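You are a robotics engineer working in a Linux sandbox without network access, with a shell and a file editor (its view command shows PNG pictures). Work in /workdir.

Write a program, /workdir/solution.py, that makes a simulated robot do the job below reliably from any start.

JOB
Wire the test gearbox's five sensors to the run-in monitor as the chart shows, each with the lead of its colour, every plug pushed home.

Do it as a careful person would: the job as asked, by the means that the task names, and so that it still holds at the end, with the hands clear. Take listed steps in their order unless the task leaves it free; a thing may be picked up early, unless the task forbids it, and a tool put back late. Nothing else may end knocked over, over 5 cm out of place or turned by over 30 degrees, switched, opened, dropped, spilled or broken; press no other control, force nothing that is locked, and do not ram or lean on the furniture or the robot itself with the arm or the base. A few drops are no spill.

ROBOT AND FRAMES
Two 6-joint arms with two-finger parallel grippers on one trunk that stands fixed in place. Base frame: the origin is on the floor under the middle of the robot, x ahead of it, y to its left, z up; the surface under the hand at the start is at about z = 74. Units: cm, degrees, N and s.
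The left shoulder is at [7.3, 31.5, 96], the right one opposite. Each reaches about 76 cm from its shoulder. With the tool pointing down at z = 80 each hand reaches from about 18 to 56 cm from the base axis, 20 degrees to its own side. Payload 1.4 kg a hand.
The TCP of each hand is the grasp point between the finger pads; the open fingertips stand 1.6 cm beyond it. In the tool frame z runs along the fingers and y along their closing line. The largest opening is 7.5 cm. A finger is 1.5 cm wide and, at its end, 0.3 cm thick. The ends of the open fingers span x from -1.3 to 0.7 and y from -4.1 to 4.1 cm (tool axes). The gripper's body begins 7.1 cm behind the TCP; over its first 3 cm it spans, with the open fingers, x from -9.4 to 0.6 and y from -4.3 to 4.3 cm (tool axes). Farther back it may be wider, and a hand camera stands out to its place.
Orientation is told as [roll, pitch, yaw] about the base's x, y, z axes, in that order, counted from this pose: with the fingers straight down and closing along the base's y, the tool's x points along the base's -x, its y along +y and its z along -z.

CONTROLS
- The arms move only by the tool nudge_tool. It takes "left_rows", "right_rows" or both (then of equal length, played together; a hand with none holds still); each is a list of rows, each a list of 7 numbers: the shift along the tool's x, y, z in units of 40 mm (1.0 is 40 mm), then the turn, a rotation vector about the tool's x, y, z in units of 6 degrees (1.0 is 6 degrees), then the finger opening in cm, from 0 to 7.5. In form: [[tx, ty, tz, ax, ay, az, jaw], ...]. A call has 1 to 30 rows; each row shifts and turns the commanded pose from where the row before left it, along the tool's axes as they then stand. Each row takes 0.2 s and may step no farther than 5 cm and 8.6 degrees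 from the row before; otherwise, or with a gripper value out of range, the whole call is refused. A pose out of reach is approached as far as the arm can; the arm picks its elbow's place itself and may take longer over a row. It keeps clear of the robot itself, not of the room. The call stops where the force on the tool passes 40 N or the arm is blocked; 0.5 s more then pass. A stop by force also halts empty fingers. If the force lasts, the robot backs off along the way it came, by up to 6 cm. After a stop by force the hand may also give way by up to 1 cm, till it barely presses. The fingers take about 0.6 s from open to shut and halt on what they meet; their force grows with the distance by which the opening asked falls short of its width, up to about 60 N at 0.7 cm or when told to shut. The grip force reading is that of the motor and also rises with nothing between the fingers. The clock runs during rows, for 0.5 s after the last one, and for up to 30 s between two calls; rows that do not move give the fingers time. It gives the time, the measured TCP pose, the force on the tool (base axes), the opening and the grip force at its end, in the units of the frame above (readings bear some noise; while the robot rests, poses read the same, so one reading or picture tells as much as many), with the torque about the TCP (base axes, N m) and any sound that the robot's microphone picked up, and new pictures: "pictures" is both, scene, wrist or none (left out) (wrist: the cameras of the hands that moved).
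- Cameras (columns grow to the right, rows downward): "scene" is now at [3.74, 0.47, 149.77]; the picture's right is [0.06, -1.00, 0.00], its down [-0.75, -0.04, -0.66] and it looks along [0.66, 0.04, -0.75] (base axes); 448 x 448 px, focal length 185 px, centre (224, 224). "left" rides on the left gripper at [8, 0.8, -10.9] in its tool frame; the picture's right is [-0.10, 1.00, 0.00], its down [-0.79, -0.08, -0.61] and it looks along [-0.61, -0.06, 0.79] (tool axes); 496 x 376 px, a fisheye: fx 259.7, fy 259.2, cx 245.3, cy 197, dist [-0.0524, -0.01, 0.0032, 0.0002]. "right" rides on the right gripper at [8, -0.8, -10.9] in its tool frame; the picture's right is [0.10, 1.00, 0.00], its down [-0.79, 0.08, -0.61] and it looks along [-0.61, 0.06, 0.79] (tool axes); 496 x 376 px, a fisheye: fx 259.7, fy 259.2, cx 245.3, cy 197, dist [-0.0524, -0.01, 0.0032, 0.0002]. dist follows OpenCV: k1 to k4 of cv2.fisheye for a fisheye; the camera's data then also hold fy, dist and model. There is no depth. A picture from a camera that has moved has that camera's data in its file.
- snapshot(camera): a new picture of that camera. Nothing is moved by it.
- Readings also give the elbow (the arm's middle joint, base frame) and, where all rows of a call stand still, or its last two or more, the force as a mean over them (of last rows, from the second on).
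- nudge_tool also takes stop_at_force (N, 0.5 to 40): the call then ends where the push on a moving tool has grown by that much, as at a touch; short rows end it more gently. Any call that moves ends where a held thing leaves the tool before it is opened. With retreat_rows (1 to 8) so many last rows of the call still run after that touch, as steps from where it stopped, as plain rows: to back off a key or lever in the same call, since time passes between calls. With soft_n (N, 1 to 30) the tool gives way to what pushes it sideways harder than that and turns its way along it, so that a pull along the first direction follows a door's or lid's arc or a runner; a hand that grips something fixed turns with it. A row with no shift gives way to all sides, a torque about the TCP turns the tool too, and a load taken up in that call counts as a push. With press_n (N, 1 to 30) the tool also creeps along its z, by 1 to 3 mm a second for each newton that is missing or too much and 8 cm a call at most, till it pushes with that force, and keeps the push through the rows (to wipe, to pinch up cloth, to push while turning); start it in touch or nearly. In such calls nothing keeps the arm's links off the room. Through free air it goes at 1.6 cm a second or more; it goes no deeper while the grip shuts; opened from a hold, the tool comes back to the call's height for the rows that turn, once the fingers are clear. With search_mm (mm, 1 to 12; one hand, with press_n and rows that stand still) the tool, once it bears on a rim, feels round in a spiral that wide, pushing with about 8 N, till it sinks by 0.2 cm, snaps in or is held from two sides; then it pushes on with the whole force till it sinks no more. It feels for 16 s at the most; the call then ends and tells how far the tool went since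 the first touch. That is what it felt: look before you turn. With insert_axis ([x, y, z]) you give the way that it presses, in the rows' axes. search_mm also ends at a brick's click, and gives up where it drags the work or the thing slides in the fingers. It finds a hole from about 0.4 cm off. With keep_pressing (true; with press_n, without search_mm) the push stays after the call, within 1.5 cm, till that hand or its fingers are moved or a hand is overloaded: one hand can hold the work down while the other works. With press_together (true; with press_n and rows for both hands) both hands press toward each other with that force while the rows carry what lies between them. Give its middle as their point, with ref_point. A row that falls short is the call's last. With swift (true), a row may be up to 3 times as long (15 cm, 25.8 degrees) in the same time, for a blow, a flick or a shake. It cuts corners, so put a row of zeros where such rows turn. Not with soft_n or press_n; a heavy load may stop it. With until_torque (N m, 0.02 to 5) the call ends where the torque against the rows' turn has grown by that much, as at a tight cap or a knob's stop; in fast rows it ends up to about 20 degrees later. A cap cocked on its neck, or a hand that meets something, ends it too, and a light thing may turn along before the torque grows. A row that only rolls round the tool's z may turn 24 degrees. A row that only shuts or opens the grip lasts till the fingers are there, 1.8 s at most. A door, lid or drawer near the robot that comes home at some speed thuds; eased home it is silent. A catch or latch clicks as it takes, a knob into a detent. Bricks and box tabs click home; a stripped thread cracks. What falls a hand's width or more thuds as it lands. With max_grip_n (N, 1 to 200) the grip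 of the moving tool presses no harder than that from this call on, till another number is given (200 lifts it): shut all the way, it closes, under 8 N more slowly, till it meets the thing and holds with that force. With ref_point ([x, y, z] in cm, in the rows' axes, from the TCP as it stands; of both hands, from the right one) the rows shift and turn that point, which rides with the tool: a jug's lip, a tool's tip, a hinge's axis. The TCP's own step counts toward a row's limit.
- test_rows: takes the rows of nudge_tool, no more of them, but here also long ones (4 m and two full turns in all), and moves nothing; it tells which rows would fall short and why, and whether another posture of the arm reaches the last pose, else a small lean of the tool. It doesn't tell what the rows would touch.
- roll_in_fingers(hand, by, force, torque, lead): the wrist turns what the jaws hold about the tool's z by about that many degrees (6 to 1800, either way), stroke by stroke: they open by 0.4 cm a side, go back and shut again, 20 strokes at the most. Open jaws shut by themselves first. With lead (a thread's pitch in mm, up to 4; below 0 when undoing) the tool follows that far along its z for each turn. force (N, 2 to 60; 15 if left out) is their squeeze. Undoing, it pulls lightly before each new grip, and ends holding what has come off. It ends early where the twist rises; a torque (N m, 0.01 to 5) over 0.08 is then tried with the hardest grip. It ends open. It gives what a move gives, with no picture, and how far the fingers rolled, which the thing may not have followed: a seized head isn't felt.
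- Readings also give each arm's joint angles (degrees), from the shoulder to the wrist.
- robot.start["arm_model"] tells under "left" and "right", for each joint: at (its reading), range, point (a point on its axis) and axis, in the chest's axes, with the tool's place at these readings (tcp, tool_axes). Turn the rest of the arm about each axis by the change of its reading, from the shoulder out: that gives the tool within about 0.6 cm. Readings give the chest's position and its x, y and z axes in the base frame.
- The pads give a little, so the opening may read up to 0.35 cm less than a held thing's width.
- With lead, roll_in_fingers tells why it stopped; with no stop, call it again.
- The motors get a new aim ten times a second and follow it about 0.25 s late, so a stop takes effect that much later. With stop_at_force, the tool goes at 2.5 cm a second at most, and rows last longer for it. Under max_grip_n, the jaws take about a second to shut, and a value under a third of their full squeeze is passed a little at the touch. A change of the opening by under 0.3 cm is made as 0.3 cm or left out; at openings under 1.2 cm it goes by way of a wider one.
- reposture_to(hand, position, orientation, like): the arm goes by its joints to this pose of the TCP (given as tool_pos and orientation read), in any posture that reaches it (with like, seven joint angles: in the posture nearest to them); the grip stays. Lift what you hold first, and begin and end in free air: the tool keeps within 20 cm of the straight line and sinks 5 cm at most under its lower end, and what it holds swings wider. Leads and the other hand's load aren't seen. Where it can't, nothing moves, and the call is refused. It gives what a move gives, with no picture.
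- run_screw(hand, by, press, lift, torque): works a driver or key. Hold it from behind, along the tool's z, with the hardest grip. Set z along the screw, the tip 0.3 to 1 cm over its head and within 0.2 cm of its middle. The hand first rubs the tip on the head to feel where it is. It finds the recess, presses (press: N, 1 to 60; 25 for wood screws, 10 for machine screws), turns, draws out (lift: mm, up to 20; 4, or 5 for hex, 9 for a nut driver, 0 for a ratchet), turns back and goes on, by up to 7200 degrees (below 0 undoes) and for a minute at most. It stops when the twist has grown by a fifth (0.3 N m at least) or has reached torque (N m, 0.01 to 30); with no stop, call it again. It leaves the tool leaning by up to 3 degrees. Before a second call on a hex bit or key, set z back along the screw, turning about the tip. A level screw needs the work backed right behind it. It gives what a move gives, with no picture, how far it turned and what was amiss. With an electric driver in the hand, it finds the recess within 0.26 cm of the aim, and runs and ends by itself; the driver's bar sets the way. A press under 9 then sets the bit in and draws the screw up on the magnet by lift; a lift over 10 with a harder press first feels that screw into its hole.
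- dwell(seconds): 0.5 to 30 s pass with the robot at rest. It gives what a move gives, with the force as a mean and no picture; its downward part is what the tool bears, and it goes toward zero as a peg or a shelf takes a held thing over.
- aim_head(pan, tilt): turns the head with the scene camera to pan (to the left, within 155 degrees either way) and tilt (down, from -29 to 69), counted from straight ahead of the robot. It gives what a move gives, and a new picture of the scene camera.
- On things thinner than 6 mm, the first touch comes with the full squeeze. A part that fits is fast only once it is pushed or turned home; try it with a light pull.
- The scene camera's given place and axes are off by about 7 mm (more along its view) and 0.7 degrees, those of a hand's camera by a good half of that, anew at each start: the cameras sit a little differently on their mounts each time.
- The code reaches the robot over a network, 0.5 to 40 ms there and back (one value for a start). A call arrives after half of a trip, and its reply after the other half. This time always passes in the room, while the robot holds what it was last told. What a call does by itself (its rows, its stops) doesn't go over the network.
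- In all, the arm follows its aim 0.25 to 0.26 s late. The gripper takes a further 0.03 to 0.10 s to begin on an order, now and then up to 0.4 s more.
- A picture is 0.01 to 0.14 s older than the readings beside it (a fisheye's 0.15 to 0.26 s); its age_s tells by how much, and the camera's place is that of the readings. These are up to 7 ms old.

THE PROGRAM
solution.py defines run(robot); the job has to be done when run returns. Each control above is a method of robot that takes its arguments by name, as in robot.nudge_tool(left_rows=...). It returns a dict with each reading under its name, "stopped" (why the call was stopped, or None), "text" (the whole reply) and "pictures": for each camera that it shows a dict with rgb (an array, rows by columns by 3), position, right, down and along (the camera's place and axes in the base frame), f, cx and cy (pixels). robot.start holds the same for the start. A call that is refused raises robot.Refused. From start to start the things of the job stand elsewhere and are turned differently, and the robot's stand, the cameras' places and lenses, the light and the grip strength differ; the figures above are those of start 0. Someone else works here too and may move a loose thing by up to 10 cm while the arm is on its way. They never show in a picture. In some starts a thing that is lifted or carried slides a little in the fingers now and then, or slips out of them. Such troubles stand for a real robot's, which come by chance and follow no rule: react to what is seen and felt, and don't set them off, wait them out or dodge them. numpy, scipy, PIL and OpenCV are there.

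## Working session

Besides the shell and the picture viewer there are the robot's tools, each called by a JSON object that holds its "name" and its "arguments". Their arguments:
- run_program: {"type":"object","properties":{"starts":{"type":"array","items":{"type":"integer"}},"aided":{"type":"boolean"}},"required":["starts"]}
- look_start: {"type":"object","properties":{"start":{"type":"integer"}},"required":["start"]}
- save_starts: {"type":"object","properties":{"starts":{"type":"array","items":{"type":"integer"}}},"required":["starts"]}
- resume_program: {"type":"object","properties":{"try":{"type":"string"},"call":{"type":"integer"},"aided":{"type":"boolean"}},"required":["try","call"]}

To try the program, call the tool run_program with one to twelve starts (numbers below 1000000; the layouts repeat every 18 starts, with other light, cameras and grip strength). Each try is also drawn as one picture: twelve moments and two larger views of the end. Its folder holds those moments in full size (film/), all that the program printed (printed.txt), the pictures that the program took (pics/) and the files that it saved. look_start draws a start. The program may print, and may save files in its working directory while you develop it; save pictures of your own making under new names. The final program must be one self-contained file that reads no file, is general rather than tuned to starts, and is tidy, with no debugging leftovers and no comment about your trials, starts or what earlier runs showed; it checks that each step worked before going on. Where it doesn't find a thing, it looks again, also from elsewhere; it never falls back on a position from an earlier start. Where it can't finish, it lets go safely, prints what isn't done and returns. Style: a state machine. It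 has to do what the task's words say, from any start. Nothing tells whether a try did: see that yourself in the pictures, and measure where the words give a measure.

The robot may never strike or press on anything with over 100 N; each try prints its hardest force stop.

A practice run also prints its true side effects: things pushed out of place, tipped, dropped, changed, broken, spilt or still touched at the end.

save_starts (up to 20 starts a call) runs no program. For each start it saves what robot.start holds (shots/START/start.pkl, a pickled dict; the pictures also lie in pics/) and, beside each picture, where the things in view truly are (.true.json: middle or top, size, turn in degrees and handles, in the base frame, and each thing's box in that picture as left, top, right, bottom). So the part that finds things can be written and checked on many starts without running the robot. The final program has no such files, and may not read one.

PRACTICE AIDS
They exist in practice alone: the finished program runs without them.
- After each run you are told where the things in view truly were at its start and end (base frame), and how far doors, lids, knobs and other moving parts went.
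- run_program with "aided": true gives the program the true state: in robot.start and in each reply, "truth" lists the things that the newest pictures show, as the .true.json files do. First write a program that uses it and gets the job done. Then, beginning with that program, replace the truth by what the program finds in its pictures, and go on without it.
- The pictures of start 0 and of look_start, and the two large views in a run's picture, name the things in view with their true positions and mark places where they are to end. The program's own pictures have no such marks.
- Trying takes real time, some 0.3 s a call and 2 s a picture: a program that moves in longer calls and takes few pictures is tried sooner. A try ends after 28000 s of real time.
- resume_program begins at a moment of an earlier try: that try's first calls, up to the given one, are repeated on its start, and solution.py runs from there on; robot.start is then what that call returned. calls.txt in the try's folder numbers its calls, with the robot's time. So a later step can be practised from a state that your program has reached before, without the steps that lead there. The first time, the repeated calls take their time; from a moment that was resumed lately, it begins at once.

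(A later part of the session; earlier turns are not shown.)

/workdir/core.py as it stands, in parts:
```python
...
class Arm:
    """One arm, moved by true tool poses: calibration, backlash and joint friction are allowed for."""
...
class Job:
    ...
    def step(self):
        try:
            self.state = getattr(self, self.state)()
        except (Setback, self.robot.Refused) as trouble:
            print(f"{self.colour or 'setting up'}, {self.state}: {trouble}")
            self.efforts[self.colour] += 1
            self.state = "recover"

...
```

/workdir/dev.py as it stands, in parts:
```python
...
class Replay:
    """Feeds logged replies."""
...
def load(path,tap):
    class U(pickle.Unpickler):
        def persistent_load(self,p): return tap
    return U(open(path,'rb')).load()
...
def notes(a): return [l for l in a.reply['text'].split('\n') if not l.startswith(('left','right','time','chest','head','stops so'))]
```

View /workdir/runs/024_start0/film.png

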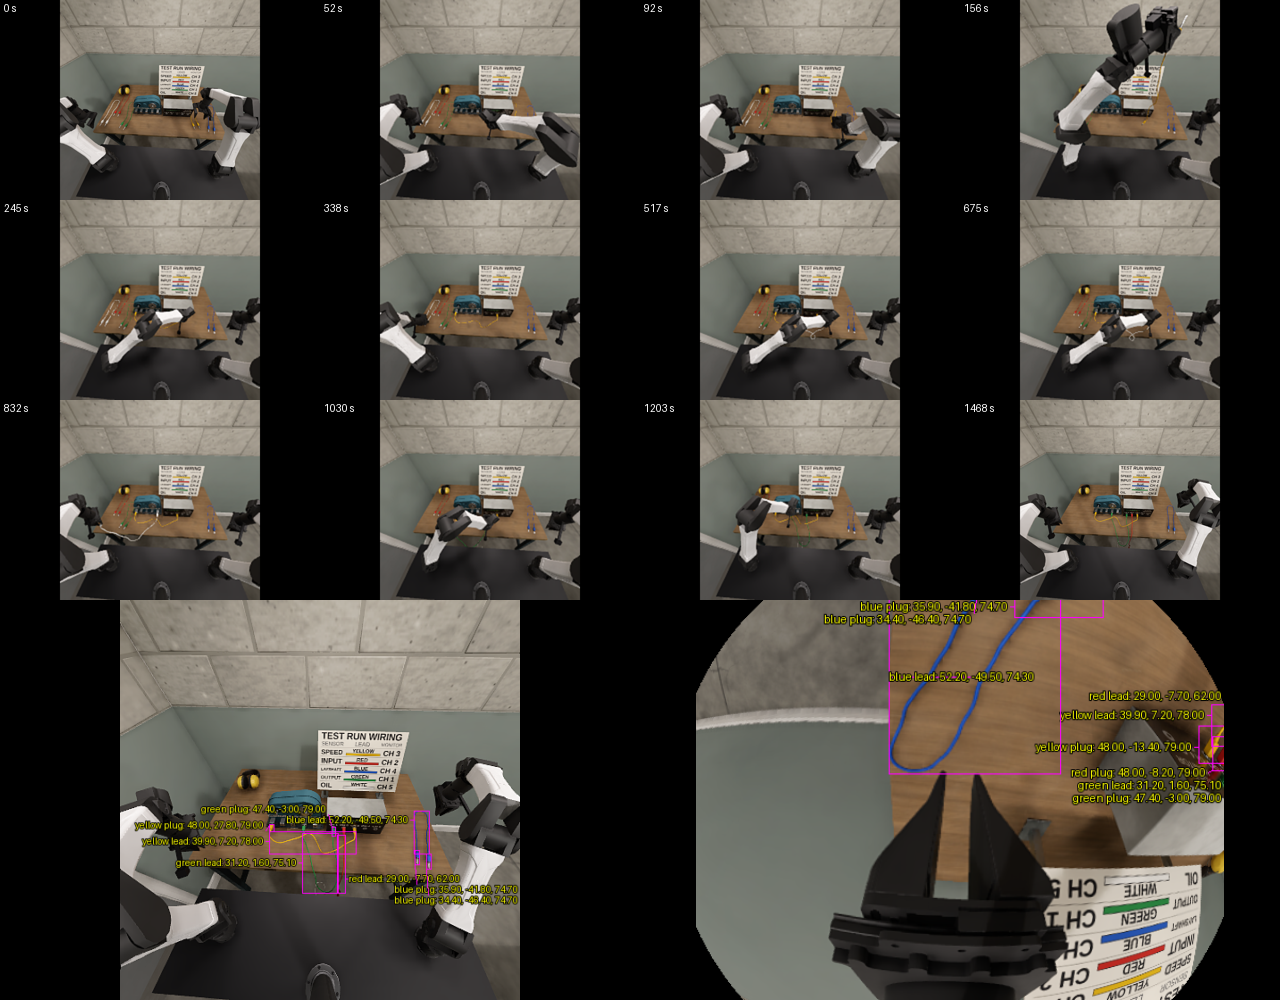

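```bash
cd /workdir; cat > an6.py <<'E'
import sys; sys.path[:0]=['/workdir','/workdir/exp']
from core import *
import core
from dev import *
import glob
run,first,last=sys.argv[1],int(sys.argv[2]),int(sys.argv[3])
cks=sorted(glob.glob(f'runs/{run}/ck/*.pkl'))
ck=[c for c in cks if int(os.path.basename(c)[:4])<=first][-1]
r=Replay(f'runs/{run}',int(os.path.basename(ck)[:4])); job=load(ck,r)
send=Arm.send
def spy(self,commands,jaw=None):
    try: send(self,commands,jaw)
    finally:
        if r.n>=first: print(r.n,self.hand[0],job.state[:6],len(commands),'m',self.motor,'c-m',self.command-self.motor,'ld',self.load,'F',self.force,[l[:150] for l in notes(self) if l.strip()])
    if r.n>=last: sys.exit()
Arm.send=spy
while job.state: job.step()
E
python an6.py 024_start0 132 182
```

```text
133 l aim 12 m [ 61.66  55.08  75.44  23.92 128.31  54.81] c-m [ 0.24  0.89  0.73 -1.14  1.48  0.86] ld [0. 0. 0. 0. 0. 0.] F [ 0.9 -0.1  0.5] []
136 l enter 4 m [ 57.43  56.99  65.3   29.91 125.47  51.26] c-m [-0.38  1.57 -0.91  0.28 -0.78 -0.71] ld [0. 0. 0. 0. 0. 0.] F [-2.4  4.5  1.1] []
137 l enter 1 m [ 57.47  57.12  66.41  28.59 125.51  51.29] c-m [-0.26  0.38  1.4  -1.73 -0.53 -1.12] ld [0. 0. 0. 0. 0. 0.] F [ 0.7 -1.5  1.1] []
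138 l enter 1 m [ 57.45  57.12  66.41  28.61 125.41  51.29] c-m [-0.19  0.38  0.48 -0.49 -1.03 -0.51] ld [0. 0. 0. 0. 0. 0.] F [-1.   2.2  0.2] []
139 l enter 6 m [ 56.41  59.73  59.16  33.84 125.31  49.41] c-m [-3.65  1.09 -0.94 -8.19  3.85 -0.79] ld [-2.46 -0.56 -0.99 -5.97  5.31  0.02] F [-15.2   7.9   3.5] []
140 l enter 3 m [ 58.08  58.86  65.8   29.71 125.7   52.29] c-m [ 0.42 -2.33  1.   -1.17  1.53  0.82] ld [0. 0. 0. 0. 0. 0.] F [ 2.7 -4.7 -1.4] []
141 l enter 2 m [ 57.45  58.88  65.52  30.12 125.91  51.52] c-m [-0.42 -2.18 -1.18  0.6   1.2  -0.95] ld [0. 0. 0. 0. 0. 0.] F [ 0.3  0.3 -1.1] []
142 l enter 1 m [ 57.48  58.94  62.03  33.19 126.53  52.62] c-m [-0.25 -0.57 -0.7   0.57  1.01  0.94] ld [0. 0. 0. 0. 0. 0.] F [-0.3  0.3 -0.8] []
143 l enter 6 m [ 55.88  59.95  60.16  34.15 125.1   49.5 ] c-m [-3.13  0.69 -2.04 -8.03  4.07 -0.87] ld [-2.46 -0.55 -0.98 -5.97  5.31  0.02] F [-14.8   6.5   0.7] []
144 l enter 3 m [ 58.03  58.71  65.64  29.92 126.    52.22] c-m [ 0.46 -2.38  1.05 -0.92  1.24  0.89] ld [0. 0. 0. 0. 0. 0.] F [ 2.8 -5.2 -2. ] []
145 l enter 1 m [ 57.2   58.78  65.58  29.38 126.01  51.23] c-m [-0.17 -1.59 -0.88 -0.97  1.11 -0.66] ld [0. 0. 0. 0. 0. 0.] F [-1.1  0.5 -1.4] []
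146 l enter 1 m [ 57.21  58.83  62.81  32.19 125.93  52.49] c-m [-0.18 -0.56 -0.03 -0.27  0.56  0.59] ld [0. 0. 0. 0. 0. 0.] F [-0.5  1.3 -0.8] []
147 l enter 1 m [ 57.21  58.82  62.82  32.59 124.7   52.61] c-m [-0.18 -0.51 -0.04  0.87 -0.99  0.94] ld [0. 0. 0. 0. 0. 0.] F [ 0.8 -1.3  0.2] []
148 l enter 6 m [ 55.79  59.92  61.15  32.84 124.82  49.3 ] c-m [-3.05  1.17 -2.67 -7.44  4.36 -0.67] ld [-2.46 -0.57 -0.99 -5.97  5.31  0.02] F [-13.9   7.4   1.1] []
149 l enter 3 m [ 58.08  58.97  66.01  29.41 125.86  52.12] c-m [ 0.41 -2.15  1.02 -1.13  1.39  1.  ] ld [0. 0. 0. 0. 0. 0.] F [ 2.6 -4.2 -1.3] []
150 l enter 2 m [ 57.07  58.53  66.45  29.34 125.9   51.29] c-m [-0.19 -2.13  0.83 -1.15  1.15 -0.88] ld [0. 0. 0. 0. 0. 0.] F [ 2.2 -5.4 -1.6] []
151 l enter 1 m [ 57.03  58.61  62.94  33.13 125.84  52.5 ] c-m [-0.15 -0.59 -0.57  0.21  0.56  0.83] ld [0. 0. 0. 0. 0. 0.] F [-1.2  1.6 -0.6] []
152 l enter 1 m [ 57.01  58.61  62.92  33.21 124.78  52.48] c-m [-0.13 -0.51 -0.46 -1.23 -0.65  0.52] ld [0. 0. 0. 0. 0. 0.] F [-1.4  2.2 -0.4] []
153 l enter 1 m [ 57.01  58.59  62.91  33.18 124.81  52.5 ] c-m [-0.14 -0.49 -0.45 -1.35 -0.52  0.49] ld [0. 0. 0. 0. 0. 0.] F [-2.2  1.5 -0.8] []
154 l enter 1 m [ 57.02  58.59  62.8   33.19 124.8   52.51] c-m [-0.14 -0.49 -0.34 -1.51 -0.48  0.48] ld [0. 0. 0. 0. 0. 0.] F [-1.9  1.2 -1.7] []
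155 l enter 1 m [ 57.01  58.62  62.76  33.15 124.8   53.  ] c-m [-0.14 -0.51 -0.3  -0.44 -0.48  0.81] ld [0. 0. 0. 0. 0. 0.] F [-1.6  1.5 -0.5] []
156 l enter 6 m [ 55.75  59.31  62.41  31.8  124.8   49.33] c-m [-3.15  0.97 -2.87 -6.69  4.29 -0.85] ld [-2.45 -0.56 -1.   -5.99  5.29  0.02] F [-14.1   6.5   0.3] []
157 l enter 3 m [ 57.92  58.21  67.43  28.81 125.99  52.11] c-m [ 0.42 -2.18  0.57 -0.76  1.2   0.85] ld [0. 0. 0. 0. 0. 0.] F [ 2.  -2.6 -0.6] []
158 l enter 2 m [ 57.93  58.42  63.9   30.87 125.97  52.14] c-m [ 0.41  0.85 -0.45  0.23  1.22  0.83] ld [0. 0. 0. 0. 0. 0.] F [-2.   4.2  0.1] []
159 l enter 6 m [ 56.43  59.72  59.74  33.33 125.6   49.49] c-m [-3.56  1.81 -2.61 -6.77  3.66 -0.69] ld [-2.48 -0.56 -0.98 -5.94  5.32  0.02] F [-14.2   6.1   2.3] []
160 l enter 3 m [ 58.23  59.39  64.23  30.41 126.09  52.48] c-m [ 0.4  -2.2   1.55 -1.07  1.23  0.8 ] ld [0. 0. 0. 0. 0. 0.] F [ 2.8 -5.1 -1. ] []
161 l enter 2 m [ 57.18  58.8   65.12  30.01 126.12  51.17] c-m [-0.16 -2.26  0.75 -0.67  1.   -0.59] ld [0. 0. 0. 0. 0. 0.] F [ 2.6 -5.7 -1.6] []
162 l enter 1 m [ 57.17  58.9   62.1   33.7  126.07  52.4 ] c-m [-0.14 -0.61 -1.27  0.97  0.55  1.03] ld [0. 0. 0. 0. 0. 0.] F [-1.1  1.8 -0.9] []
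163 l enter 1 m [ 57.16  58.92  61.6   33.59 126.41  51.89] c-m [-0.14 -0.53  0.02 -1.82  1.15 -1.12] ld [0. 0. 0. 0. 0. 0.] F [-0.5  1.7 -0.6] []
164 l enter 6 m [ 55.66  59.8   60.89  33.8  125.    49.14] c-m [-2.92  0.7  -2.86 -7.18  4.18 -0.49] ld [-2.46 -0.54 -0.98 -5.97  5.31  0.02] F [-12.1   6.5   0.5] []
165 l enter 3 m [ 58.05  58.77  65.1   30.9  126.02  52.37] c-m [ 0.43 -2.61  1.5  -1.42  1.24  0.75] ld [0. 0. 0. 0. 0. 0.] F [ 2.5 -5.7 -0.7] []
166 l enter 1 m [ 57.46  58.76  65.59  29.28 126.08  51.43] c-m [-0.44 -1.29  0.91 -1.19  1.05 -0.85] ld [0. 0. 0. 0. 0. 0.] F [ 1.6 -2.3 -1.3] []
167 l enter 1 m [ 57.45  58.78  65.6   28.52 126.82  51.29] c-m [-0.21 -0.53  0.47 -1.25  1.4  -0.95] ld [0. 0. 0. 0. 0. 0.] F [ 0.7 -1.9  0.3] []
168 l enter 1 m [ 57.43  58.78  65.6   28.5  126.78  51.27] c-m [-0.18 -0.51  0.48 -1.38  1.59 -0.49] ld [0. 0. 0. 0. 0. 0.] F [-0.8 -1.5 -0.6] []
169 l enter 1 m [ 57.45  58.78  65.61  28.21 127.21  51.29] c-m [-0.21 -0.51  0.46 -1.24  1.31 -0.52] ld [0. 0. 0. 0. 0. 0.] F [-0.4 -0.7  0.1] []
170 l enter 1 m [ 57.42  58.78  65.62  27.83 127.18  50.81] c-m [-0.18 -0.5   0.45 -1.01  0.53 -0.74] ld [0. 0. 0. 0. 0. 0.] F [ 1.2 -2.  -1. ] []
171 l enter 1 m [ 57.44  58.79  65.61  27.81 127.21  50.81] c-m [-0.19 -0.52  0.47 -0.45  1.01 -0.51] ld [0. 0. 0. 0. 0. 0.] F [ 0.6 -1.1  0.7] []
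172 l enter 1 m [ 57.41  58.78  65.62  27.81 127.21  50.8 ] c-m [-0.17 -0.5   0.46 -0.46  1.16 -0.5 ] ld [0. 0. 0. 0. 0. 0.] F [ 0.9 -2.2 -0.5] []
173 l enter 6 m [ 56.09  60.44  60.55  32.93 125.61  49.52] c-m [-3.35  0.91 -1.87 -7.84  3.58 -0.87] ld [-2.46 -0.58 -1.   -5.97  5.31  0.02] F [-14.3   6.1   2.6] []
174 l enter 3 m [ 58.2   59.2   66.42  28.7  125.79  52.23] c-m [ 0.29 -2.1   0.79 -0.76  1.47  0.9 ] ld [0. 0. 0. 0. 0. 0.] F [ 2.8 -5.3 -1.5] []
175 l aim 3 m [ 61.57  56.18  75.52  23.72 128.39  54.72] c-m [ 0.34 -1.93  0.48 -0.92  1.45  1.  ] ld [0. 0. 0. 0. 0. 0.] F [ 2.2 -3.1 -1.6] []
178 l enter 5 m [ 57.3   57.14  64.98  30.19 125.52  51.62] c-m [-0.33  1.48 -1.05  0.4  -0.84 -0.8 ] ld [0. 0. 0. 0. 0. 0.] F [-2.6  4.   0.3] []
179 l enter 1 m [ 57.29  57.11  66.32  28.42 125.51  51.2 ] c-m [-0.2   0.54  0.94 -1.26 -0.49 -0.83] ld [0. 0. 0. 0. 0. 0.] F [-0.1 -2.2  0.4] []
180 l enter 1 m [ 57.31  57.12  66.31  28.42 125.51  51.21] c-m [-0.23  0.5   0.48 -0.48 -1.13 -0.52] ld [0. 0. 0. 0. 0. 0.] F [-0.5  0.9  1.1] []
181 l enter 1 m [ 57.33  57.11  66.31  28.5  125.11  51.21] c-m [-0.23  0.51  0.48 -0.56 -0.89 -0.51] ld [0. 0. 0. 0. 0. 0.] F [-1.3  2.3 -0.5] []
182 l enter 6 m [ 56.35  59.56  59.2   33.79 125.07  49.59] c-m [-3.67  1.35 -1.5  -7.72  4.07 -0.71] ld [-2.47 -0.56 -0.99 -5.99  5.32  0.03] F [-13.9   2.3   3.4] []
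```

```bash
cd /workdir; cut -c1-190 runs/024_start1/dev.txt | grep -v "^[0-9]* \(above\|hung\|over spot\|before\)" | head -300
```

```text
23 calibrated left 5 12.00 [46.91 -3.49 -0.38]
26 survey 34.00 {red:[<42.6,44.1,74.75,162>,<43.5,48.8,74.75,161>] green:[<43.1,32.5,74.75,167>,<42.2,27.8,74.75,167>]}
29 survey 52.00 {red:[<43.3,49.3,74.75,162>,<42.6,44.5,74.75,163>] green:[<42.8,32.9,74.75,168>,<41.6,28.3,74.75,168>] white:[<35.6,53.5,74.75,165>,<34.3,48.9,74.75,164>]}
48 calibrated right 5 22.00 [48.46 -2.06  1.9 ]
51 survey -24.00 {yellow:[<39.5,-35.3,74.75,163>,<41.2,-31.0,74.75,158>] blue:[<51.0,-49.7,74.75,-168>,<50.6,-46.2,74.75,-176>]}
54 survey -42.00 {yellow:[<39.4,-35.6,74.75,162>,<41.1,-31.1,74.75,158>] blue:[<51.5,-50.3,74.75,-169>]}
55 lead yellow [[-99.28,yellow],[1.08,red],[0.67,blue],[1.55,green],[0.53,white]]
58 survey -28.19 {yellow:[<41.2,-31.4,74.75,158>,<39.5,-35.9,74.75,162>]}
61 survey -23.77 {yellow:[<39.6,-35.5,74.75,163>,<41.1,-31.1,74.75,158>]}
64 hover <41.2,-31.2,74.75,159> 0.70 0.00 False right
67 low <40.9,-31.3,74.76,160> 0.20 0.64  T [38.2, -31.1, 74.7]/-203/90 [36.2, -35.6, 74.7]/-200/90
69 gripping [-0.15 -0.04 -0.12] [ 0.5 -0.8  1.4]
70 gripped 1.40 False False
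70 spot <39.1,-20.4,74.75,-80> None 0.56
74 laid  T [29.9, -4.8, 108.0]/-136/79 [43.2, -20.6, 74.7]/0/90
76 set down  T [38.0, 16.4, 74.7]/70/90 [44.7, -19.9, 74.7]/-260/90
79 survey -23.00 {yellow:[<45.1,-17.4,74.75,-78>]}
83 survey 23.42 {yellow:[<39.1,17.7,74.75,-154>]}
86 hover <39.3,17.8,74.75,-156> 0.71 0.00 False left
89 low <38.9,17.8,74.68,-156> -1.13 0.68  T [38.0, 16.4, 74.7]/67/90 [44.7, -19.9, 74.7]/-260/90
91 gripping [-0.02 -0.04 -0.04] [-0.1  1.2  1.6]
92 gripped 1.40 False False
92 spot <38.7,-10.4,74.75,-80> None 0.06
96 laid  T [29.1, 14.2, 108.3]/56/78 [36.4, -10.9, 74.7]/36/90
98 set down  T [37.5, 41.3, 75.0]/-30/90 [37.7, -9.3, 74.7]/-260/90
101 survey -13.00 {}
104 survey 41.01 {yellow:[<37.9,41.3,74.75,151>]}
107 hover <37.9,41.3,74.75,152> 0.62 0.00 False left
110 low <36.8,42.0,75.05,156> -1.54 0.53  T [37.5, 41.2, 75.0]/-30/90 [37.7, -9.3, 74.7]/-260/90
111 gripping [-0.15 -0.06 -0.05] [-1.1  0.4  1.8]
113 !! yellow, take_plug: the fingers shut to 1.78 cm, so not on the plug alone
118 survey 38.72 {yellow:[<37.9,41.0,74.75,151>]}
121 hover <38.0,41.2,74.75,153> 0.63 0.00 False left
124 low <36.9,41.8,74.97,158> -0.87 0.51  T [37.5, 41.2, 75.0]/-28/90 [37.7, -9.3, 74.7]/-260/90
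125 gripping [-0.18 -0.18 -0.08] [-0.3  0.6  2. ]
127 !! yellow, take_plug: the fingers shut to 1.85 cm, so not on the plug alone
132 survey 38.42 {yellow:[<38.0,40.9,74.75,155>]}
135 survey -13.00 {}
138 hover <38.1,41.1,74.75,156> 0.60 0.00 False left
141 low <37.0,41.7,75.01,161> -1.57 0.43  T [37.5, 41.0, 75.0]/-26/90 [37.7, -9.3, 74.7]/-260/90
143 gripping [-0.1   0.04  0.  ] [-0.6  1.   1.5]
144 gripped 1.36 False False
144 spot <38.5,-4.4,74.75,-80> None 0.14
148 laid  T [29.6, 18.6, 108.2]/66/73 [32.9, -12.4, 74.7]/29/90
150 set down  T [38.6, 46.1, 75.7]/-9/82 [35.2, -6.4, 74.7]/-269/90
153 survey -7.00 {yellow:[<35.4,-4.4,74.75,-87>]}
156 hover <35.2,-4.7,74.75,-88> 0.85 0.00 True left
159 low <35.2,-4.9,74.57,-88> -1.56 0.78  T [39.1, 46.7, 75.5]/-12/82 [35.2, -6.4, 74.7]/-269/90
161 gripping [0.03 0.09 0.09] [ 0.3 -0.2  0.6]
162 gripped 1.44 True True
162 spot <38.7,-8.4,74.75,-80> 0 0.89
167 laid  T [35.3, -5.2, 74.7]/60/90 [38.5, 9.2, 116.7]/-214/124
170 held [0,2,3,4] 1.36 0.88 [-0.12 -0.04 -0.16] -11.36 <40.2,28.4,77.33,2>  T [35.0, -4.6, 75.0]/-155/90 [40.8, 27.7, 77.3]/-180/103
178 entered 1.37 [ 2.06  0.22 -0.05] [-10.7  -0.1  -1.6]
180 held [1,2,3] 1.36 0.87 [-0.19  0.02  0.04] -0.69 <45.7,28.7,78.98,1>  T [35.1, -4.7, 75.0]/-155/90 [46.5, 27.8, 79.0]/-180/91
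180 check 1.32 [-0.02  0.  ] [-0.08 -0.78 -0.89]
181 !! yellow, push: stopped in row 11 (left hand): the force on the tool passed its limit at 40 N (the readings are from after the stop); the commanded pose is now the measured one
181 pushed -0.27 [-1.5  0.1  0.7]
186 seat 0 [1,2,3] -0.10 0.90  T [35.1, -4.7, 75.0]/-155/90 [48.0, 27.8, 79.0]/-181/90
186 released -0.10
189 survey -11.05 {}
192 survey -12.00 {}
195 survey 4.00 {yellow:[<36.9,-3.7,74.75,-151>]}
198 hover <37.4,-3.1,74.75,-153> 0.57 0.00 False left
201 low <37.3,-3.1,74.84,-144> -0.80 0.51  T [35.1, -4.7, 75.0]/-155/90 [48.0, 27.8, 79.0]/-181/90
202 gripping [-0.19 -0.15  0.08] [-1.3  3.9  0.9]
204 !! yellow, take_plug: the fingers shut to 1.85 cm, so not on the plug alone
209 survey -6.32 {yellow:[<37.2,-3.7,74.75,-144>]}
212 hover <35.8,-4.3,74.75,-144> 0.76 24.00 True left
215 low <35.1,-5.2,74.27,-146> -1.82 0.55  T [35.1, -5.1, 75.0]/-146/90 [48.0, 27.8, 79.0]/-181/90
218 gripping [ 0.7  -0.63  0.65] [ 0.5 -2.2  1.5]
219 gripped 1.44 True True
223 held [4,3,5,2,6,7,8,9] 1.40 0.44 [0.15 0.01 0.12] 3.28 <41.7,-11.8,76.59,2>  T [39.3, -12.8, 76.9]/4/89 [48.0, 27.8, 79.0]/-180/90
231 entered 1.98 [2.66 0.5  1.31] [-11.7   6.3   1.6]
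233 held [5,6,4,8,9] 1.40 0.46 [-0.02  0.01  0.01] -3.02 <47.4,-12.2,80.22,2>  T [45.0, -13.3, 80.5]/0/89 [48.0, 27.8, 79.0]/-180/90
233 check 1.74 [0.15 1.32] [ 0.05 -4.24  0.01]
237 held [5,4,7,3,2,9] 1.40 0.50 [ 0.07  0.02 -0.06] -3.30 <41.4,-11.7,75.42,2>  T [39.1, -12.7, 75.6]/10/88 [48.0, 27.8, 79.0]/-180/90
243 entered 2.08 [2.77 0.42 1.5 ] [-11.9   6.6   1. ]
245 held [6,5,8,4,9] 1.40 0.48 [-0.23 -0.04  0.08] 0.69 <47.3,-12.4,80.46,2>  T [45.1, -13.6, 80.8]/54/84 [48.0, 27.8, 79.0]/-180/90
245 check 1.59 [-0.11  1.49] [-0.23 -1.15 -0.03]
249 held [5,4,7,3,2,9] 1.40 0.49 [-0.01  0.01  0.02] 1.01 <41.2,-11.5,75.42,2>  T [39.1, -12.5, 75.5]/10/88 [48.0, 27.8, 79.0]/-180/90
253 entered 1.84 [2.52 0.42 1.29] [-11.5   4.5   1.9]
255 held [5,6,4,8,9] 1.40 0.50 [-0.2  -0.01  0.05] -0.31 <47.0,-12.3,80.27,2>  T [45.0, -13.4, 80.5]/50/85 [48.0, 27.8, 79.0]/-180/90
255 check 1.41 [-0.01  1.31] [ 0.09 -1.48 -0.26]
256 !! yellow, aim: the pin does not find its hole
257 placing <39.1,-24.2,74.75,-80>
260 set down  T [37.7, -23.2, 74.7]/-9/87 [48.0, 27.8, 79.0]/-180/90
264 survey -17.00 {yellow:[<38.7,-20.7,74.75,-99>]}
268 hover <38.4,-22.0,74.75,-98> 0.78 0.00 True left
271 low <38.2,-21.7,75.09,-99> 0.61 0.75  T [37.7, -23.2, 74.7]/-9/87 [48.0, 27.8, 79.0]/-180/90
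273 gripping [-0.    0.17 -0.11] [ 1.6 -1.7  0. ]
274 gripped 1.40 True True
277 held [4,3,5,2,6,7,9] 1.40 0.82 [-0.57 -0.01  0.07] 1.57 <41.1,-12.0,77.13,3>  T [40.6, -13.0, 77.0]/74/87 [48.0, 27.8, 79.0]/-180/90
285 entered 1.27 [1.95 0.41 0.19] [-11.9   6.2   0.1]
287 held [5,6,4,8,9] 1.40 0.78 [-0.24  0.01  0.01] 0.43 <46.4,-12.1,79.11,1>  T [46.2, -13.3, 79.0]/60/89 [48.0, 27.8, 79.0]/-180/90
287 check 0.83 [0.15 0.07] [ 0.37  0.91 -0.66]
288 pushed -0.55 [-1.9 -1.7  2.2]
292 seat 7 [9,8,6,5,4] -0.05 0.97  T [48.0, -13.4, 79.0]/-11/90 [48.0, 27.8, 79.0]/-180/90
292 released -0.05
292 lead blue [[1.36,red],[0.49,blue],[2.78,green],[1.06,white]]
296 survey -43.61 {blue:[<48.4,-34.4,74.75,156>,<51.5,-50.3,74.75,-169>]}
299 hover <51.9,-50.2,74.75,-170> 0.75 0.00 False right
302 low <51.1,-50.4,75.14,-168> 0.41 0.85  T [45.2, -34.7, 74.7]/-205/90 [47.6, -51.4, 74.7]/-171/90
305 gripping [ 0.07 -0.1   0.25] [0.7 0.8 1.3]
306 gripped 1.36 False False
306 spot <42.8,-44.0,74.75,-73> None 0.14
310 laid  T [45.3, -44.4, 74.7]/-238/90 [28.5, -26.1, 108.2]/-172/77
312 set down  T [43.4, -43.2, 74.7]/-250/90 [36.6, 10.3, 74.8]/-207/90
315 survey -37.00 {blue:[<45.9,-46.2,74.75,-45>]}
318 hover <46.0,-47.0,74.75,-58> 0.84 0.00 True right
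321 low <45.8,-46.8,74.86,-58> 1.56 0.88  T [44.8, -49.0, 74.7]/-61/90 [27.9, -44.7, 74.6]/-136/61
324 gripping [-0.13 -0.24 -0.02] [-1.  -0.4  1. ]
325 gripped 1.40 True True
325 spot <54.8,-45.6,74.75,-49> 8 1.30
327 !! blue, lay_out: stopped in row 13 (right hand): the arm was blocked; the commanded pose is now the measured one
329 placing None
331 set down  T [16.4, 5.6, 5.5]/-27/93 [23.3, 0.9, 0.8]/-246/91
334 survey 5.13 {}
337 survey 7.80 {}
340 survey 4.00 {}
343 survey -12.00 {}
347 survey 20.00 {}
351 survey -28.00 {}
355 survey 36.00 {}
359 survey -44.00 {}
363 survey 52.00 {}
367 survey -36.00 {}
371 survey 46.00 {}
375 survey -46.00 {}
379 survey 56.00 {}
379 lead white [[1.15,red],[222.30,blue],[2.44,green],[1.05,white]]
382 survey 50.72 {white:[<34.7,54.7,74.75,167>,<33.6,50.3,74.75,168>]}
385 hover <33.7,50.3,74.75,168> 0.75 0.00 False left
388 low <33.9,50.1,74.64,169> -0.09 0.58  T [35.2, 54.1, 74.7]/-195/90 [34.0, 49.7, 74.7]/-193/90
391 gripping [-0.3   0.23  0.01] [-0.6  0.   0.3]
392 gripped 1.40 False False
392 spot <33.8,51.7,74.75,91> None 0.59
396 laid  T [36.8, 51.4, 74.7]/11/90 [27.5, 30.3, 108.9]/-180/75
398 set down  T [38.3, 51.3, 74.7]/-84/90 [36.1, -2.5, 75.0]/-261/95
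401 survey 49.00 {white:[<36.3,50.7,74.75,97>]}
404 hover <36.2,50.9,74.75,97> 0.85 0.00 True left
407 low <36.1,50.7,74.90,97> 4.47 1.00  T [38.3, 51.3, 74.7]/-84/90 [35.8, -1.4, 74.8]/-265/92
410 gripping [0.11 0.24 0.13] [0.9 0.2 0.1]
411 gripped 1.36 True True
411 spot <33.8,51.7,74.75,91> 4 1.04
416 laid  T [39.6, 30.1, 116.3]/-180/124 [38.3, 48.9, 74.8]/33/80
419 held [2,1,3,4,5,6] 1.36 0.87 [ 0.26 -0.03 -0.19] -8.44 <41.3,7.7,76.92,3>  T [41.8, 6.7, 76.9]/-179/104 [38.6, 48.9, 74.7]/36/83
427 entered 0.95 [ 1.64  0.5  -0.06] [-14.2   1.    2.7]
429 held [1,2,3,5,6] 1.36 0.82 [-0.05  0.01 -0.05] -1.80 <45.4,7.2,78.92,1>  T [45.9, 6.0, 78.8]/-181/94 [38.6, 48.9, 74.7]/36/83
429 check 0.55 [ 0.04 -0.04] [ 0.34 -0.87 -1.16]
433 held [2,1] 1.36 0.79 [ 0.04 -0.02 -0.07] 11.64 <45.0,6.9,78.79,4>  T [45.9, 5.9, 78.7]/-179/97 [38.6, 48.9, 74.7]/36/83
441 entered 1.60 [2.28 0.53 0.25] [-12.5   2.2   3.1]
443 held [3,2,1,5,6] 1.36 0.87 [-0.21  0.01  0.02] 1.73 <46.1,7.2,79.05,2>  T [46.8, 6.0, 79.0]/-181/91 [38.7, 48.9, 74.7]/36/83
443 check 1.25 [0.06 0.01] [ 0.12  1.21 -0.4 ]
444 pushed -0.68 [-6.5 -2.   6.4]
448 seat 4 [2,1,3,5,6] 0.06 0.83  T [48.0, 6.0, 79.0]/-181/90 [38.7, 48.9, 74.7]/36/83
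448 released 0.06
451 survey 48.98 {white:[<37.6,48.7,74.75,132>]}
454 hover <36.9,48.9,74.75,128> 0.70 -12.00 True left
457 low <37.2,48.7,74.96,127> 7.72 0.74  T [48.0, 6.0, 79.0]/-181/90 [38.7, 48.9, 74.7]/36/83
460 gripping [-0.01  0.17  0.1 ] [-1.7 -0.7  1.2]
461 gripped 1.40 True True
465 held [5,6] 1.40 0.77 [ 0.1  -0.03  0.02] -2.30 <42.1,-22.3,76.51,3>  T [48.0, 6.0, 79.0]/-180/90 [41.5, -23.2, 76.3]/9/93
473 entered 0.16 [ 0.84  0.64 -0.22] [-17.1   8.4   2.4]
482 entered 0.23 [ 0.89  1.11 -1.01] [-15.    7.2   2.4]
491 entered 0.24 [ 0.9   0.86 -0.51] [-15.8   8.5   2.4]
500 entered 0.24 [ 0.89  1.09 -0.83] [-16.    9.5   2.2]
509 entered 0.26 [ 0.93  0.95 -0.28] [-16.6   8.9   2.4]
518 entered 0.22 [ 0.87  1.32 -1.31] [-15.1   7.2   2. ]
527 entered 0.24 [ 0.9   1.27 -0.84] [-15.6   8.6   3.3]
531 held [5,6] 1.40 0.77 [ 0.28 -0.04 -0.01] 2.00 <42.8,-22.1,75.26,3>  T [48.0, 6.0, 79.0]/-180/90 [42.0, -23.0, 75.1]/11/93
539 entered 0.26 [ 0.91  1.16 -0.74] [-16.6   9.3   2.7]
548 entered 0.46 [ 1.11  1.35 -0.83] [-15.1   6.1   2.5]
557 entered 0.47 [ 1.12  1.43 -1.29] [-15.4   7.8   1. ]
566 entered 0.49 [ 1.15  1.3  -0.54] [-15.7   7.1   1.6]
575 entered 0.46 [ 1.09  1.47 -1.31] [-15.7   8.7   1.5]
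584 entered 0.44 [ 1.11  0.9  -0.29] [-16.3   8.1   2.7]
593 entered 0.48 [ 1.14  1.29 -0.85] [-15.2   6.9   2.6]
597 held [6,5] 1.40 0.73 [ 0.24 -0.03 -0.07] -1.65 <42.9,-21.8,75.23,3>  T [48.0, 6.0, 79.0]/-180/90 [41.9, -22.7, 75.1]/11/93
605 entered 0.65 [ 1.31  0.84 -0.12] [-13.8   4.4   2.8]
614 entered 0.67 [ 1.3   1.74 -1.07] [-14.9   9.    1.4]
623 entered 0.69 [ 1.35  1.19 -0.38] [-15.5   8.6   2.4]
632 entered 0.68 [ 1.33  1.   -0.75] [-13.9   6.8   1.8]
641 entered 2.27 [2.95 0.61 0.29] [-9.8  3.3 -0.2]
643 held [5,6,8] 1.40 0.80 [ 0.17 -0.02 -0.41] 13.88 <48.1,-22.9,78.28,-4>  T [48.0, 6.0, 79.0]/-180/90 [46.7, -23.8, 78.9]/3/91
643 check 2.18 [-0.4  -0.89] [-20.46  13.09  -3.3 ]
644 !! white, aim: the pin does not find its hole
645 placing <39.2,-28.1,74.75,-73>
648 set down  T [48.0, 6.0, 79.0]/-180/90 [38.5, -25.6, 74.7]/-167/90
652 survey -21.00 {white:[<37.9,-24.2,74.75,-16>]}
655 hover <38.2,-24.3,74.75,-17> 0.76 0.00 True right
658 low <37.9,-24.2,74.79,-16> 3.03 0.82  T [48.0, 6.0, 79.0]/-180/90 [38.5, -25.6, 74.7]/-167/90
661 gripping [0.   0.03 0.06] [0.4 1.3 1.4]
662 gripped 1.36 True True
665 held [6,5] 1.36 0.78 [-0.09  0.01 -0.  ] 0.35 <41.4,-22.7,76.89,3>  T [48.0, 6.0, 79.0]/-180/90 [40.6, -23.7, 76.8]/53/91
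670 entered 1.06 [1.75 0.15 0.11] [-13.3   0.4   4.6]
672 held [8,6,5] 1.36 0.85 [-0.07  0.   -0.05] -2.23 <46.7,-22.6,78.93,3>  T [48.0, 6.0, 79.0]/-180/90 [46.1, -23.8, 78.9]/71/93
672 check 0.74 [0.05 0.01] [-0.17 -2.03  0.75]
673 pushed -0.52 [-8.4 -0.4  7.4]
677 seat 9 [8,6] -0.05 0.98  T [48.0, 6.0, 79.0]/-180/90 [48.0, -23.8, 79.0]/12/90
677 released -0.05
677 lead red [[0.90,red],[221.59,blue],[1.33,green]]
681 survey 46.19 {red:[<43.0,56.6,74.75,144>,<41.6,45.9,74.75,167>]}
684 hover <42.7,57.0,74.75,145> 0.86 -12.00 True left
687 low <42.7,57.3,74.65,144> -0.09 0.90  T [44.2, 56.7, 74.7]/-217/90 [42.0, 45.2, 74.7]/-194/90
690 gripping [0.18 0.47 0.45] [-5.2 -1.1  1. ]
691 gripped 1.36 True True
691 spot <43.6,44.1,74.75,68> 6 0.38
695 laid  T [40.5, 23.5, 116.2]/-11/112 [48.4, 38.4, 75.2]/-145/92
698 held [5,8,2,1] 1.36 0.94 [ 0.23 -0.02  0.03] -0.24 <41.9,-6.0,76.44,3>  T [41.8, -7.1, 76.3]/1/92 [48.4, 38.4, 75.2]/-145/92
706 entered 1.85 [2.53 0.58 0.21] [-12.8   3.6   1.5]
708 held [5,3,8] 1.36 0.81 [-0.22  0.    0.03] 1.11 <46.8,-6.9,79.03,2>  T [46.7, -8.2, 79.0]/-1/91 [48.4, 38.4, 75.2]/-145/92
708 check 1.36 [0.09 0.01] [-0.41  0.63 -0.6 ]
709 !! red, push: stopped in row 11 (left hand): the force on the tool passed its limit at 40 N (the readings are from after the stop); the commanded pose is now the measured one
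709 pushed -0.66 [-0.4 -3.4  2.4]
714 seat 6 [5,3,8] -0.09 0.94  T [48.0, -8.2, 79.0]/-1/91 [48.4, 38.4, 75.2]/-145/92
714 released -0.09
717 survey 40.99 {red:[<45.0,38.7,74.75,37>]}
720 hover <45.6,39.1,74.75,33> 0.65 0.00 True left
723 low <46.1,39.9,73.88,29> -0.01 0.35  T [48.0, -8.2, 79.0]/0/91 [47.2, 38.4, 74.7]/53/86
724 gripping [-0.17 -0.11 -0.02] [-2.5 -0.8  1.6]
725 gripped 1.40 True True
728 held [1,3,5] 1.40 0.57 [-0.61 -0.14 -0.53] -5.75 <39.7,23.5,77.16,2>  T [48.0, -8.2, 79.0]/0/91 [39.3, 22.6, 77.3]/2/91
731 entered 1.30 [ 2.   -0.    0.63] [-15.2   0.9   6. ]
733 held [2,3] 1.40 0.80 [-0.8  -0.01  0.28] 2.68 <44.7,23.5,79.79,3>  T [48.0, -8.2, 79.0]/0/90 [45.0, 22.5, 79.9]/2/86
733 check 0.47 [-0.19  0.71] [-0.15  1.86  0.55]
737 held [1,2,3] 1.40 0.92 [-0.08  0.06  0.04] 1.29 <38.6,23.9,76.88,4>  T [48.0, -8.2, 79.0]/0/90 [39.2, 23.0, 76.9]/3/91
742 entered 1.41 [2.1  0.26 0.09] [-8.4  0.5 -2.5]
744 held [2,3] 1.40 0.81 [-0.19 -0.    0.06] 1.23 <45.4,23.7,79.05,2>  T [48.0, -8.2, 79.0]/0/90 [46.1, 22.6, 79.0]/0/89
744 check 1.11 [-0.07  0.02] [-0.26  0.9  -0.07]
745 !! red, push: stopped in row 15 (left hand): the arm was blocked (hand on something outside); the commanded pose is now the measured one
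745 pushed -0.86 [-1.7 -0.5  1.5]
750 seat 1 [2,3] -0.70 0.96  T [48.0, -8.2, 79.0]/0/90 [47.1, 22.6, 79.0]/0/90
750 released -0.70
753 seat 1 [2,3] -0.75 0.98  T [48.0, -8.2, 79.0]/0/90 [47.1, 22.6, 79.0]/0/90
757 !! red, push: stopped in row 15 (left hand): the arm was blocked; the commanded pose is now the measured one
757 pushed 0.32 [ 0.3 -0.3 -1.5]
762 seat 1 [3,2] -0.05 0.98  T [48.0, -8.2, 79.0]/0/90 [48.0, 22.6, 79.0]/0/90
762 released -0.05
762 lead green [[221.23,blue],[0.15,green]]
765 survey 29.86 {green:[<42.9,32.5,74.75,-151>,<42.1,29.1,74.75,-154>]}
768 hover <42.8,32.5,74.75,-152> 0.70 0.00 False left
771 low <42.6,32.6,74.55,-151> 1.66 0.70  T [42.7, 30.6, 74.7]/-153/90 [41.7, 27.1, 74.9]/-157/94
774 gripping [ 0.01 -0.02  1.32] [-16.5   0.3  23.8]
775 gripped 1.36 False False
775 spot <51.2,52.4,74.75,53> None 0.08
779 laid  T [32.3, 33.8, 107.7]/-171/82 [56.6, 56.2, 74.7]/-44/90
781 set down  T [35.7, -3.0, 76.4]/-154/89 [52.7, 49.6, 75.2]/-17/98
784 survey 49.00 {}
787 survey 5.56 {}
788 !! green, find_plug: stopped in row 1 (left hand): the held thing left the tool; the commanded pose is now the measured one
794 survey 19.60 {green:[<35.7,1.2,74.75,-178>]}
797 hover <38.1,2.6,74.75,-161> 0.56 0.00 False left
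800 hover <37.5,2.6,74.75,-165> 0.55 0.00 False left
803 low <36.3,2.3,75.60,-161> 0.68 0.18  T [34.0, 0.9, 75.7]/-141/60 [53.3, 49.1, 75.1]/-15/97
804 gripping [-0.1   0.05  0.07] [-1.1  2.6  0.8]
805 gripped 1.23 False False
805 spot <36.2,51.8,74.75,84> None 0.14
809 laid  T [25.1, 30.9, 108.8]/-189/46 [33.4, 50.2, 74.7]/23/90
811 set down  T [32.6, -2.8, 77.4]/-164/57 [32.4, 49.0, 75.2]/13/99
814 survey 49.00 {green:[<31.0,47.2,74.75,99>]}
817 hover <30.5,48.0,74.75,103> 0.77 0.00 True left
820 low <30.6,47.2,74.91,100> -2.90 0.85  T [47.6, 9.7, 74.9]/-103/90 [32.7, 48.1, 75.2]/10/99
822 gripping [ 0.06 -0.02  0.01] [1.6 0.7 1. ]
823 gripped 1.36 True True
823 spot <47.4,48.3,74.75,60> 5 0.09
827 laid  T [44.4, 45.0, 75.0]/-143/95 [42.0, 29.2, 117.4]/-93/117
830 held [3,2,5,8] 1.36 0.64 [ 0.02 -0.03 -0.03] -3.00 <41.2,-1.8,77.35,2>  T [45.0, 41.8, 75.1]/-9/90 [41.4, -2.8, 77.3]/-87/96
836 entered -0.03 [0.67 0.03 0.32] [-16.9   4.7   4. ]
845 entered 1.10 [ 1.78  0.43 -0.13] [-10.7   2.8   0.1]
847 held [3,2] 1.36 0.68 [-0.15  0.03 -0.  ] -0.22 <46.1,-1.6,79.04,2>  T [45.0, 41.8, 75.1]/-8/90 [46.2, -3.0, 78.9]/-82/91
847 check 0.90 [0.16 0.03] [ 0.08  0.21 -0.56]
848 !! green, push: stopped in row 10 (left hand): the force on the tool passed its limit at 40 N (the readings are from after the stop); the commanded pose is now the measured one
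848 pushed -0.71 [ 3.8 -4.4  2.7]
853 seat 5 [3,2,8] -0.31 0.91  T [45.0, 41.8, 75.1]/-8/90 [47.8, -3.0, 79.0]/-113/91
853 released -0.31
857 seat 5 [8,3] -0.25 0.93  T [45.0, 41.8, 75.1]/-8/90 [47.8, -3.0, 79.0]/-113/91
863 pushed -0.07 [-5.8 -3.1  2.5]
867 seat 5 [8,3,2] -0.06 0.87  T [44.9, 41.9, 75.1]/-6/90 [48.0, -3.0, 79.0]/-172/90
867 released -0.06
871 survey 45.00 {green:[<41.3,43.3,74.75,-5>]}
874 hover <41.9,43.2,74.75,-3> 0.68 0.00 True left
877 low <41.6,43.2,75.01,4> 7.80 0.47  T [44.9, 41.9, 75.1]/-6/90 [48.0, -3.0, 79.0]/-172/90
878 gripping [-0.16  0.01 -0.  ] [0.4 1.  2.2]
880 !! green, take_plug: the fingers shut to 1.96 cm, so not on the plug alone
885 survey 40.28 {green:[<41.6,42.8,74.75,0>]}
888 hover <41.8,43.2,74.75,0> 0.68 0.00 True left
891 low <41.0,43.1,75.18,-7> 6.94 0.35  T [44.9, 41.9, 75.0]/-1/90 [48.0, -3.0, 79.0]/-172/90
892 gripping [-0.13 -0.08  0.01] [-2.  -0.5  1.4]
893 gripped 1.36 True True
896 held [2,3] 1.36 0.73 [ 0.24  0.02 -0.53] -3.85 <40.8,12.8,76.77,2>  T [41.8, 11.7, 76.6]/-92/96 [48.0, -3.0, 79.0]/-172/90
902 entered 0.90 [1.58 0.54 0.18] [-13.    1.4   2.4]
904 held [2] 1.36 0.77 [-0.23 -0.03  0.09] 0.37 <45.2,12.9,79.15,1>  T [46.2, 11.6, 78.9]/-79/92 [48.0, -3.0, 79.0]/-173/90
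904 check 0.57 [0.1  0.12] [ 0.83  0.6  -0.81]
905 !! END aim 7 {'yellow': 8, 'red': 0, 'blue': 10, 'green': 4, 'white': 3, None: 0} 905 calls 2914 s 61 cpu
```

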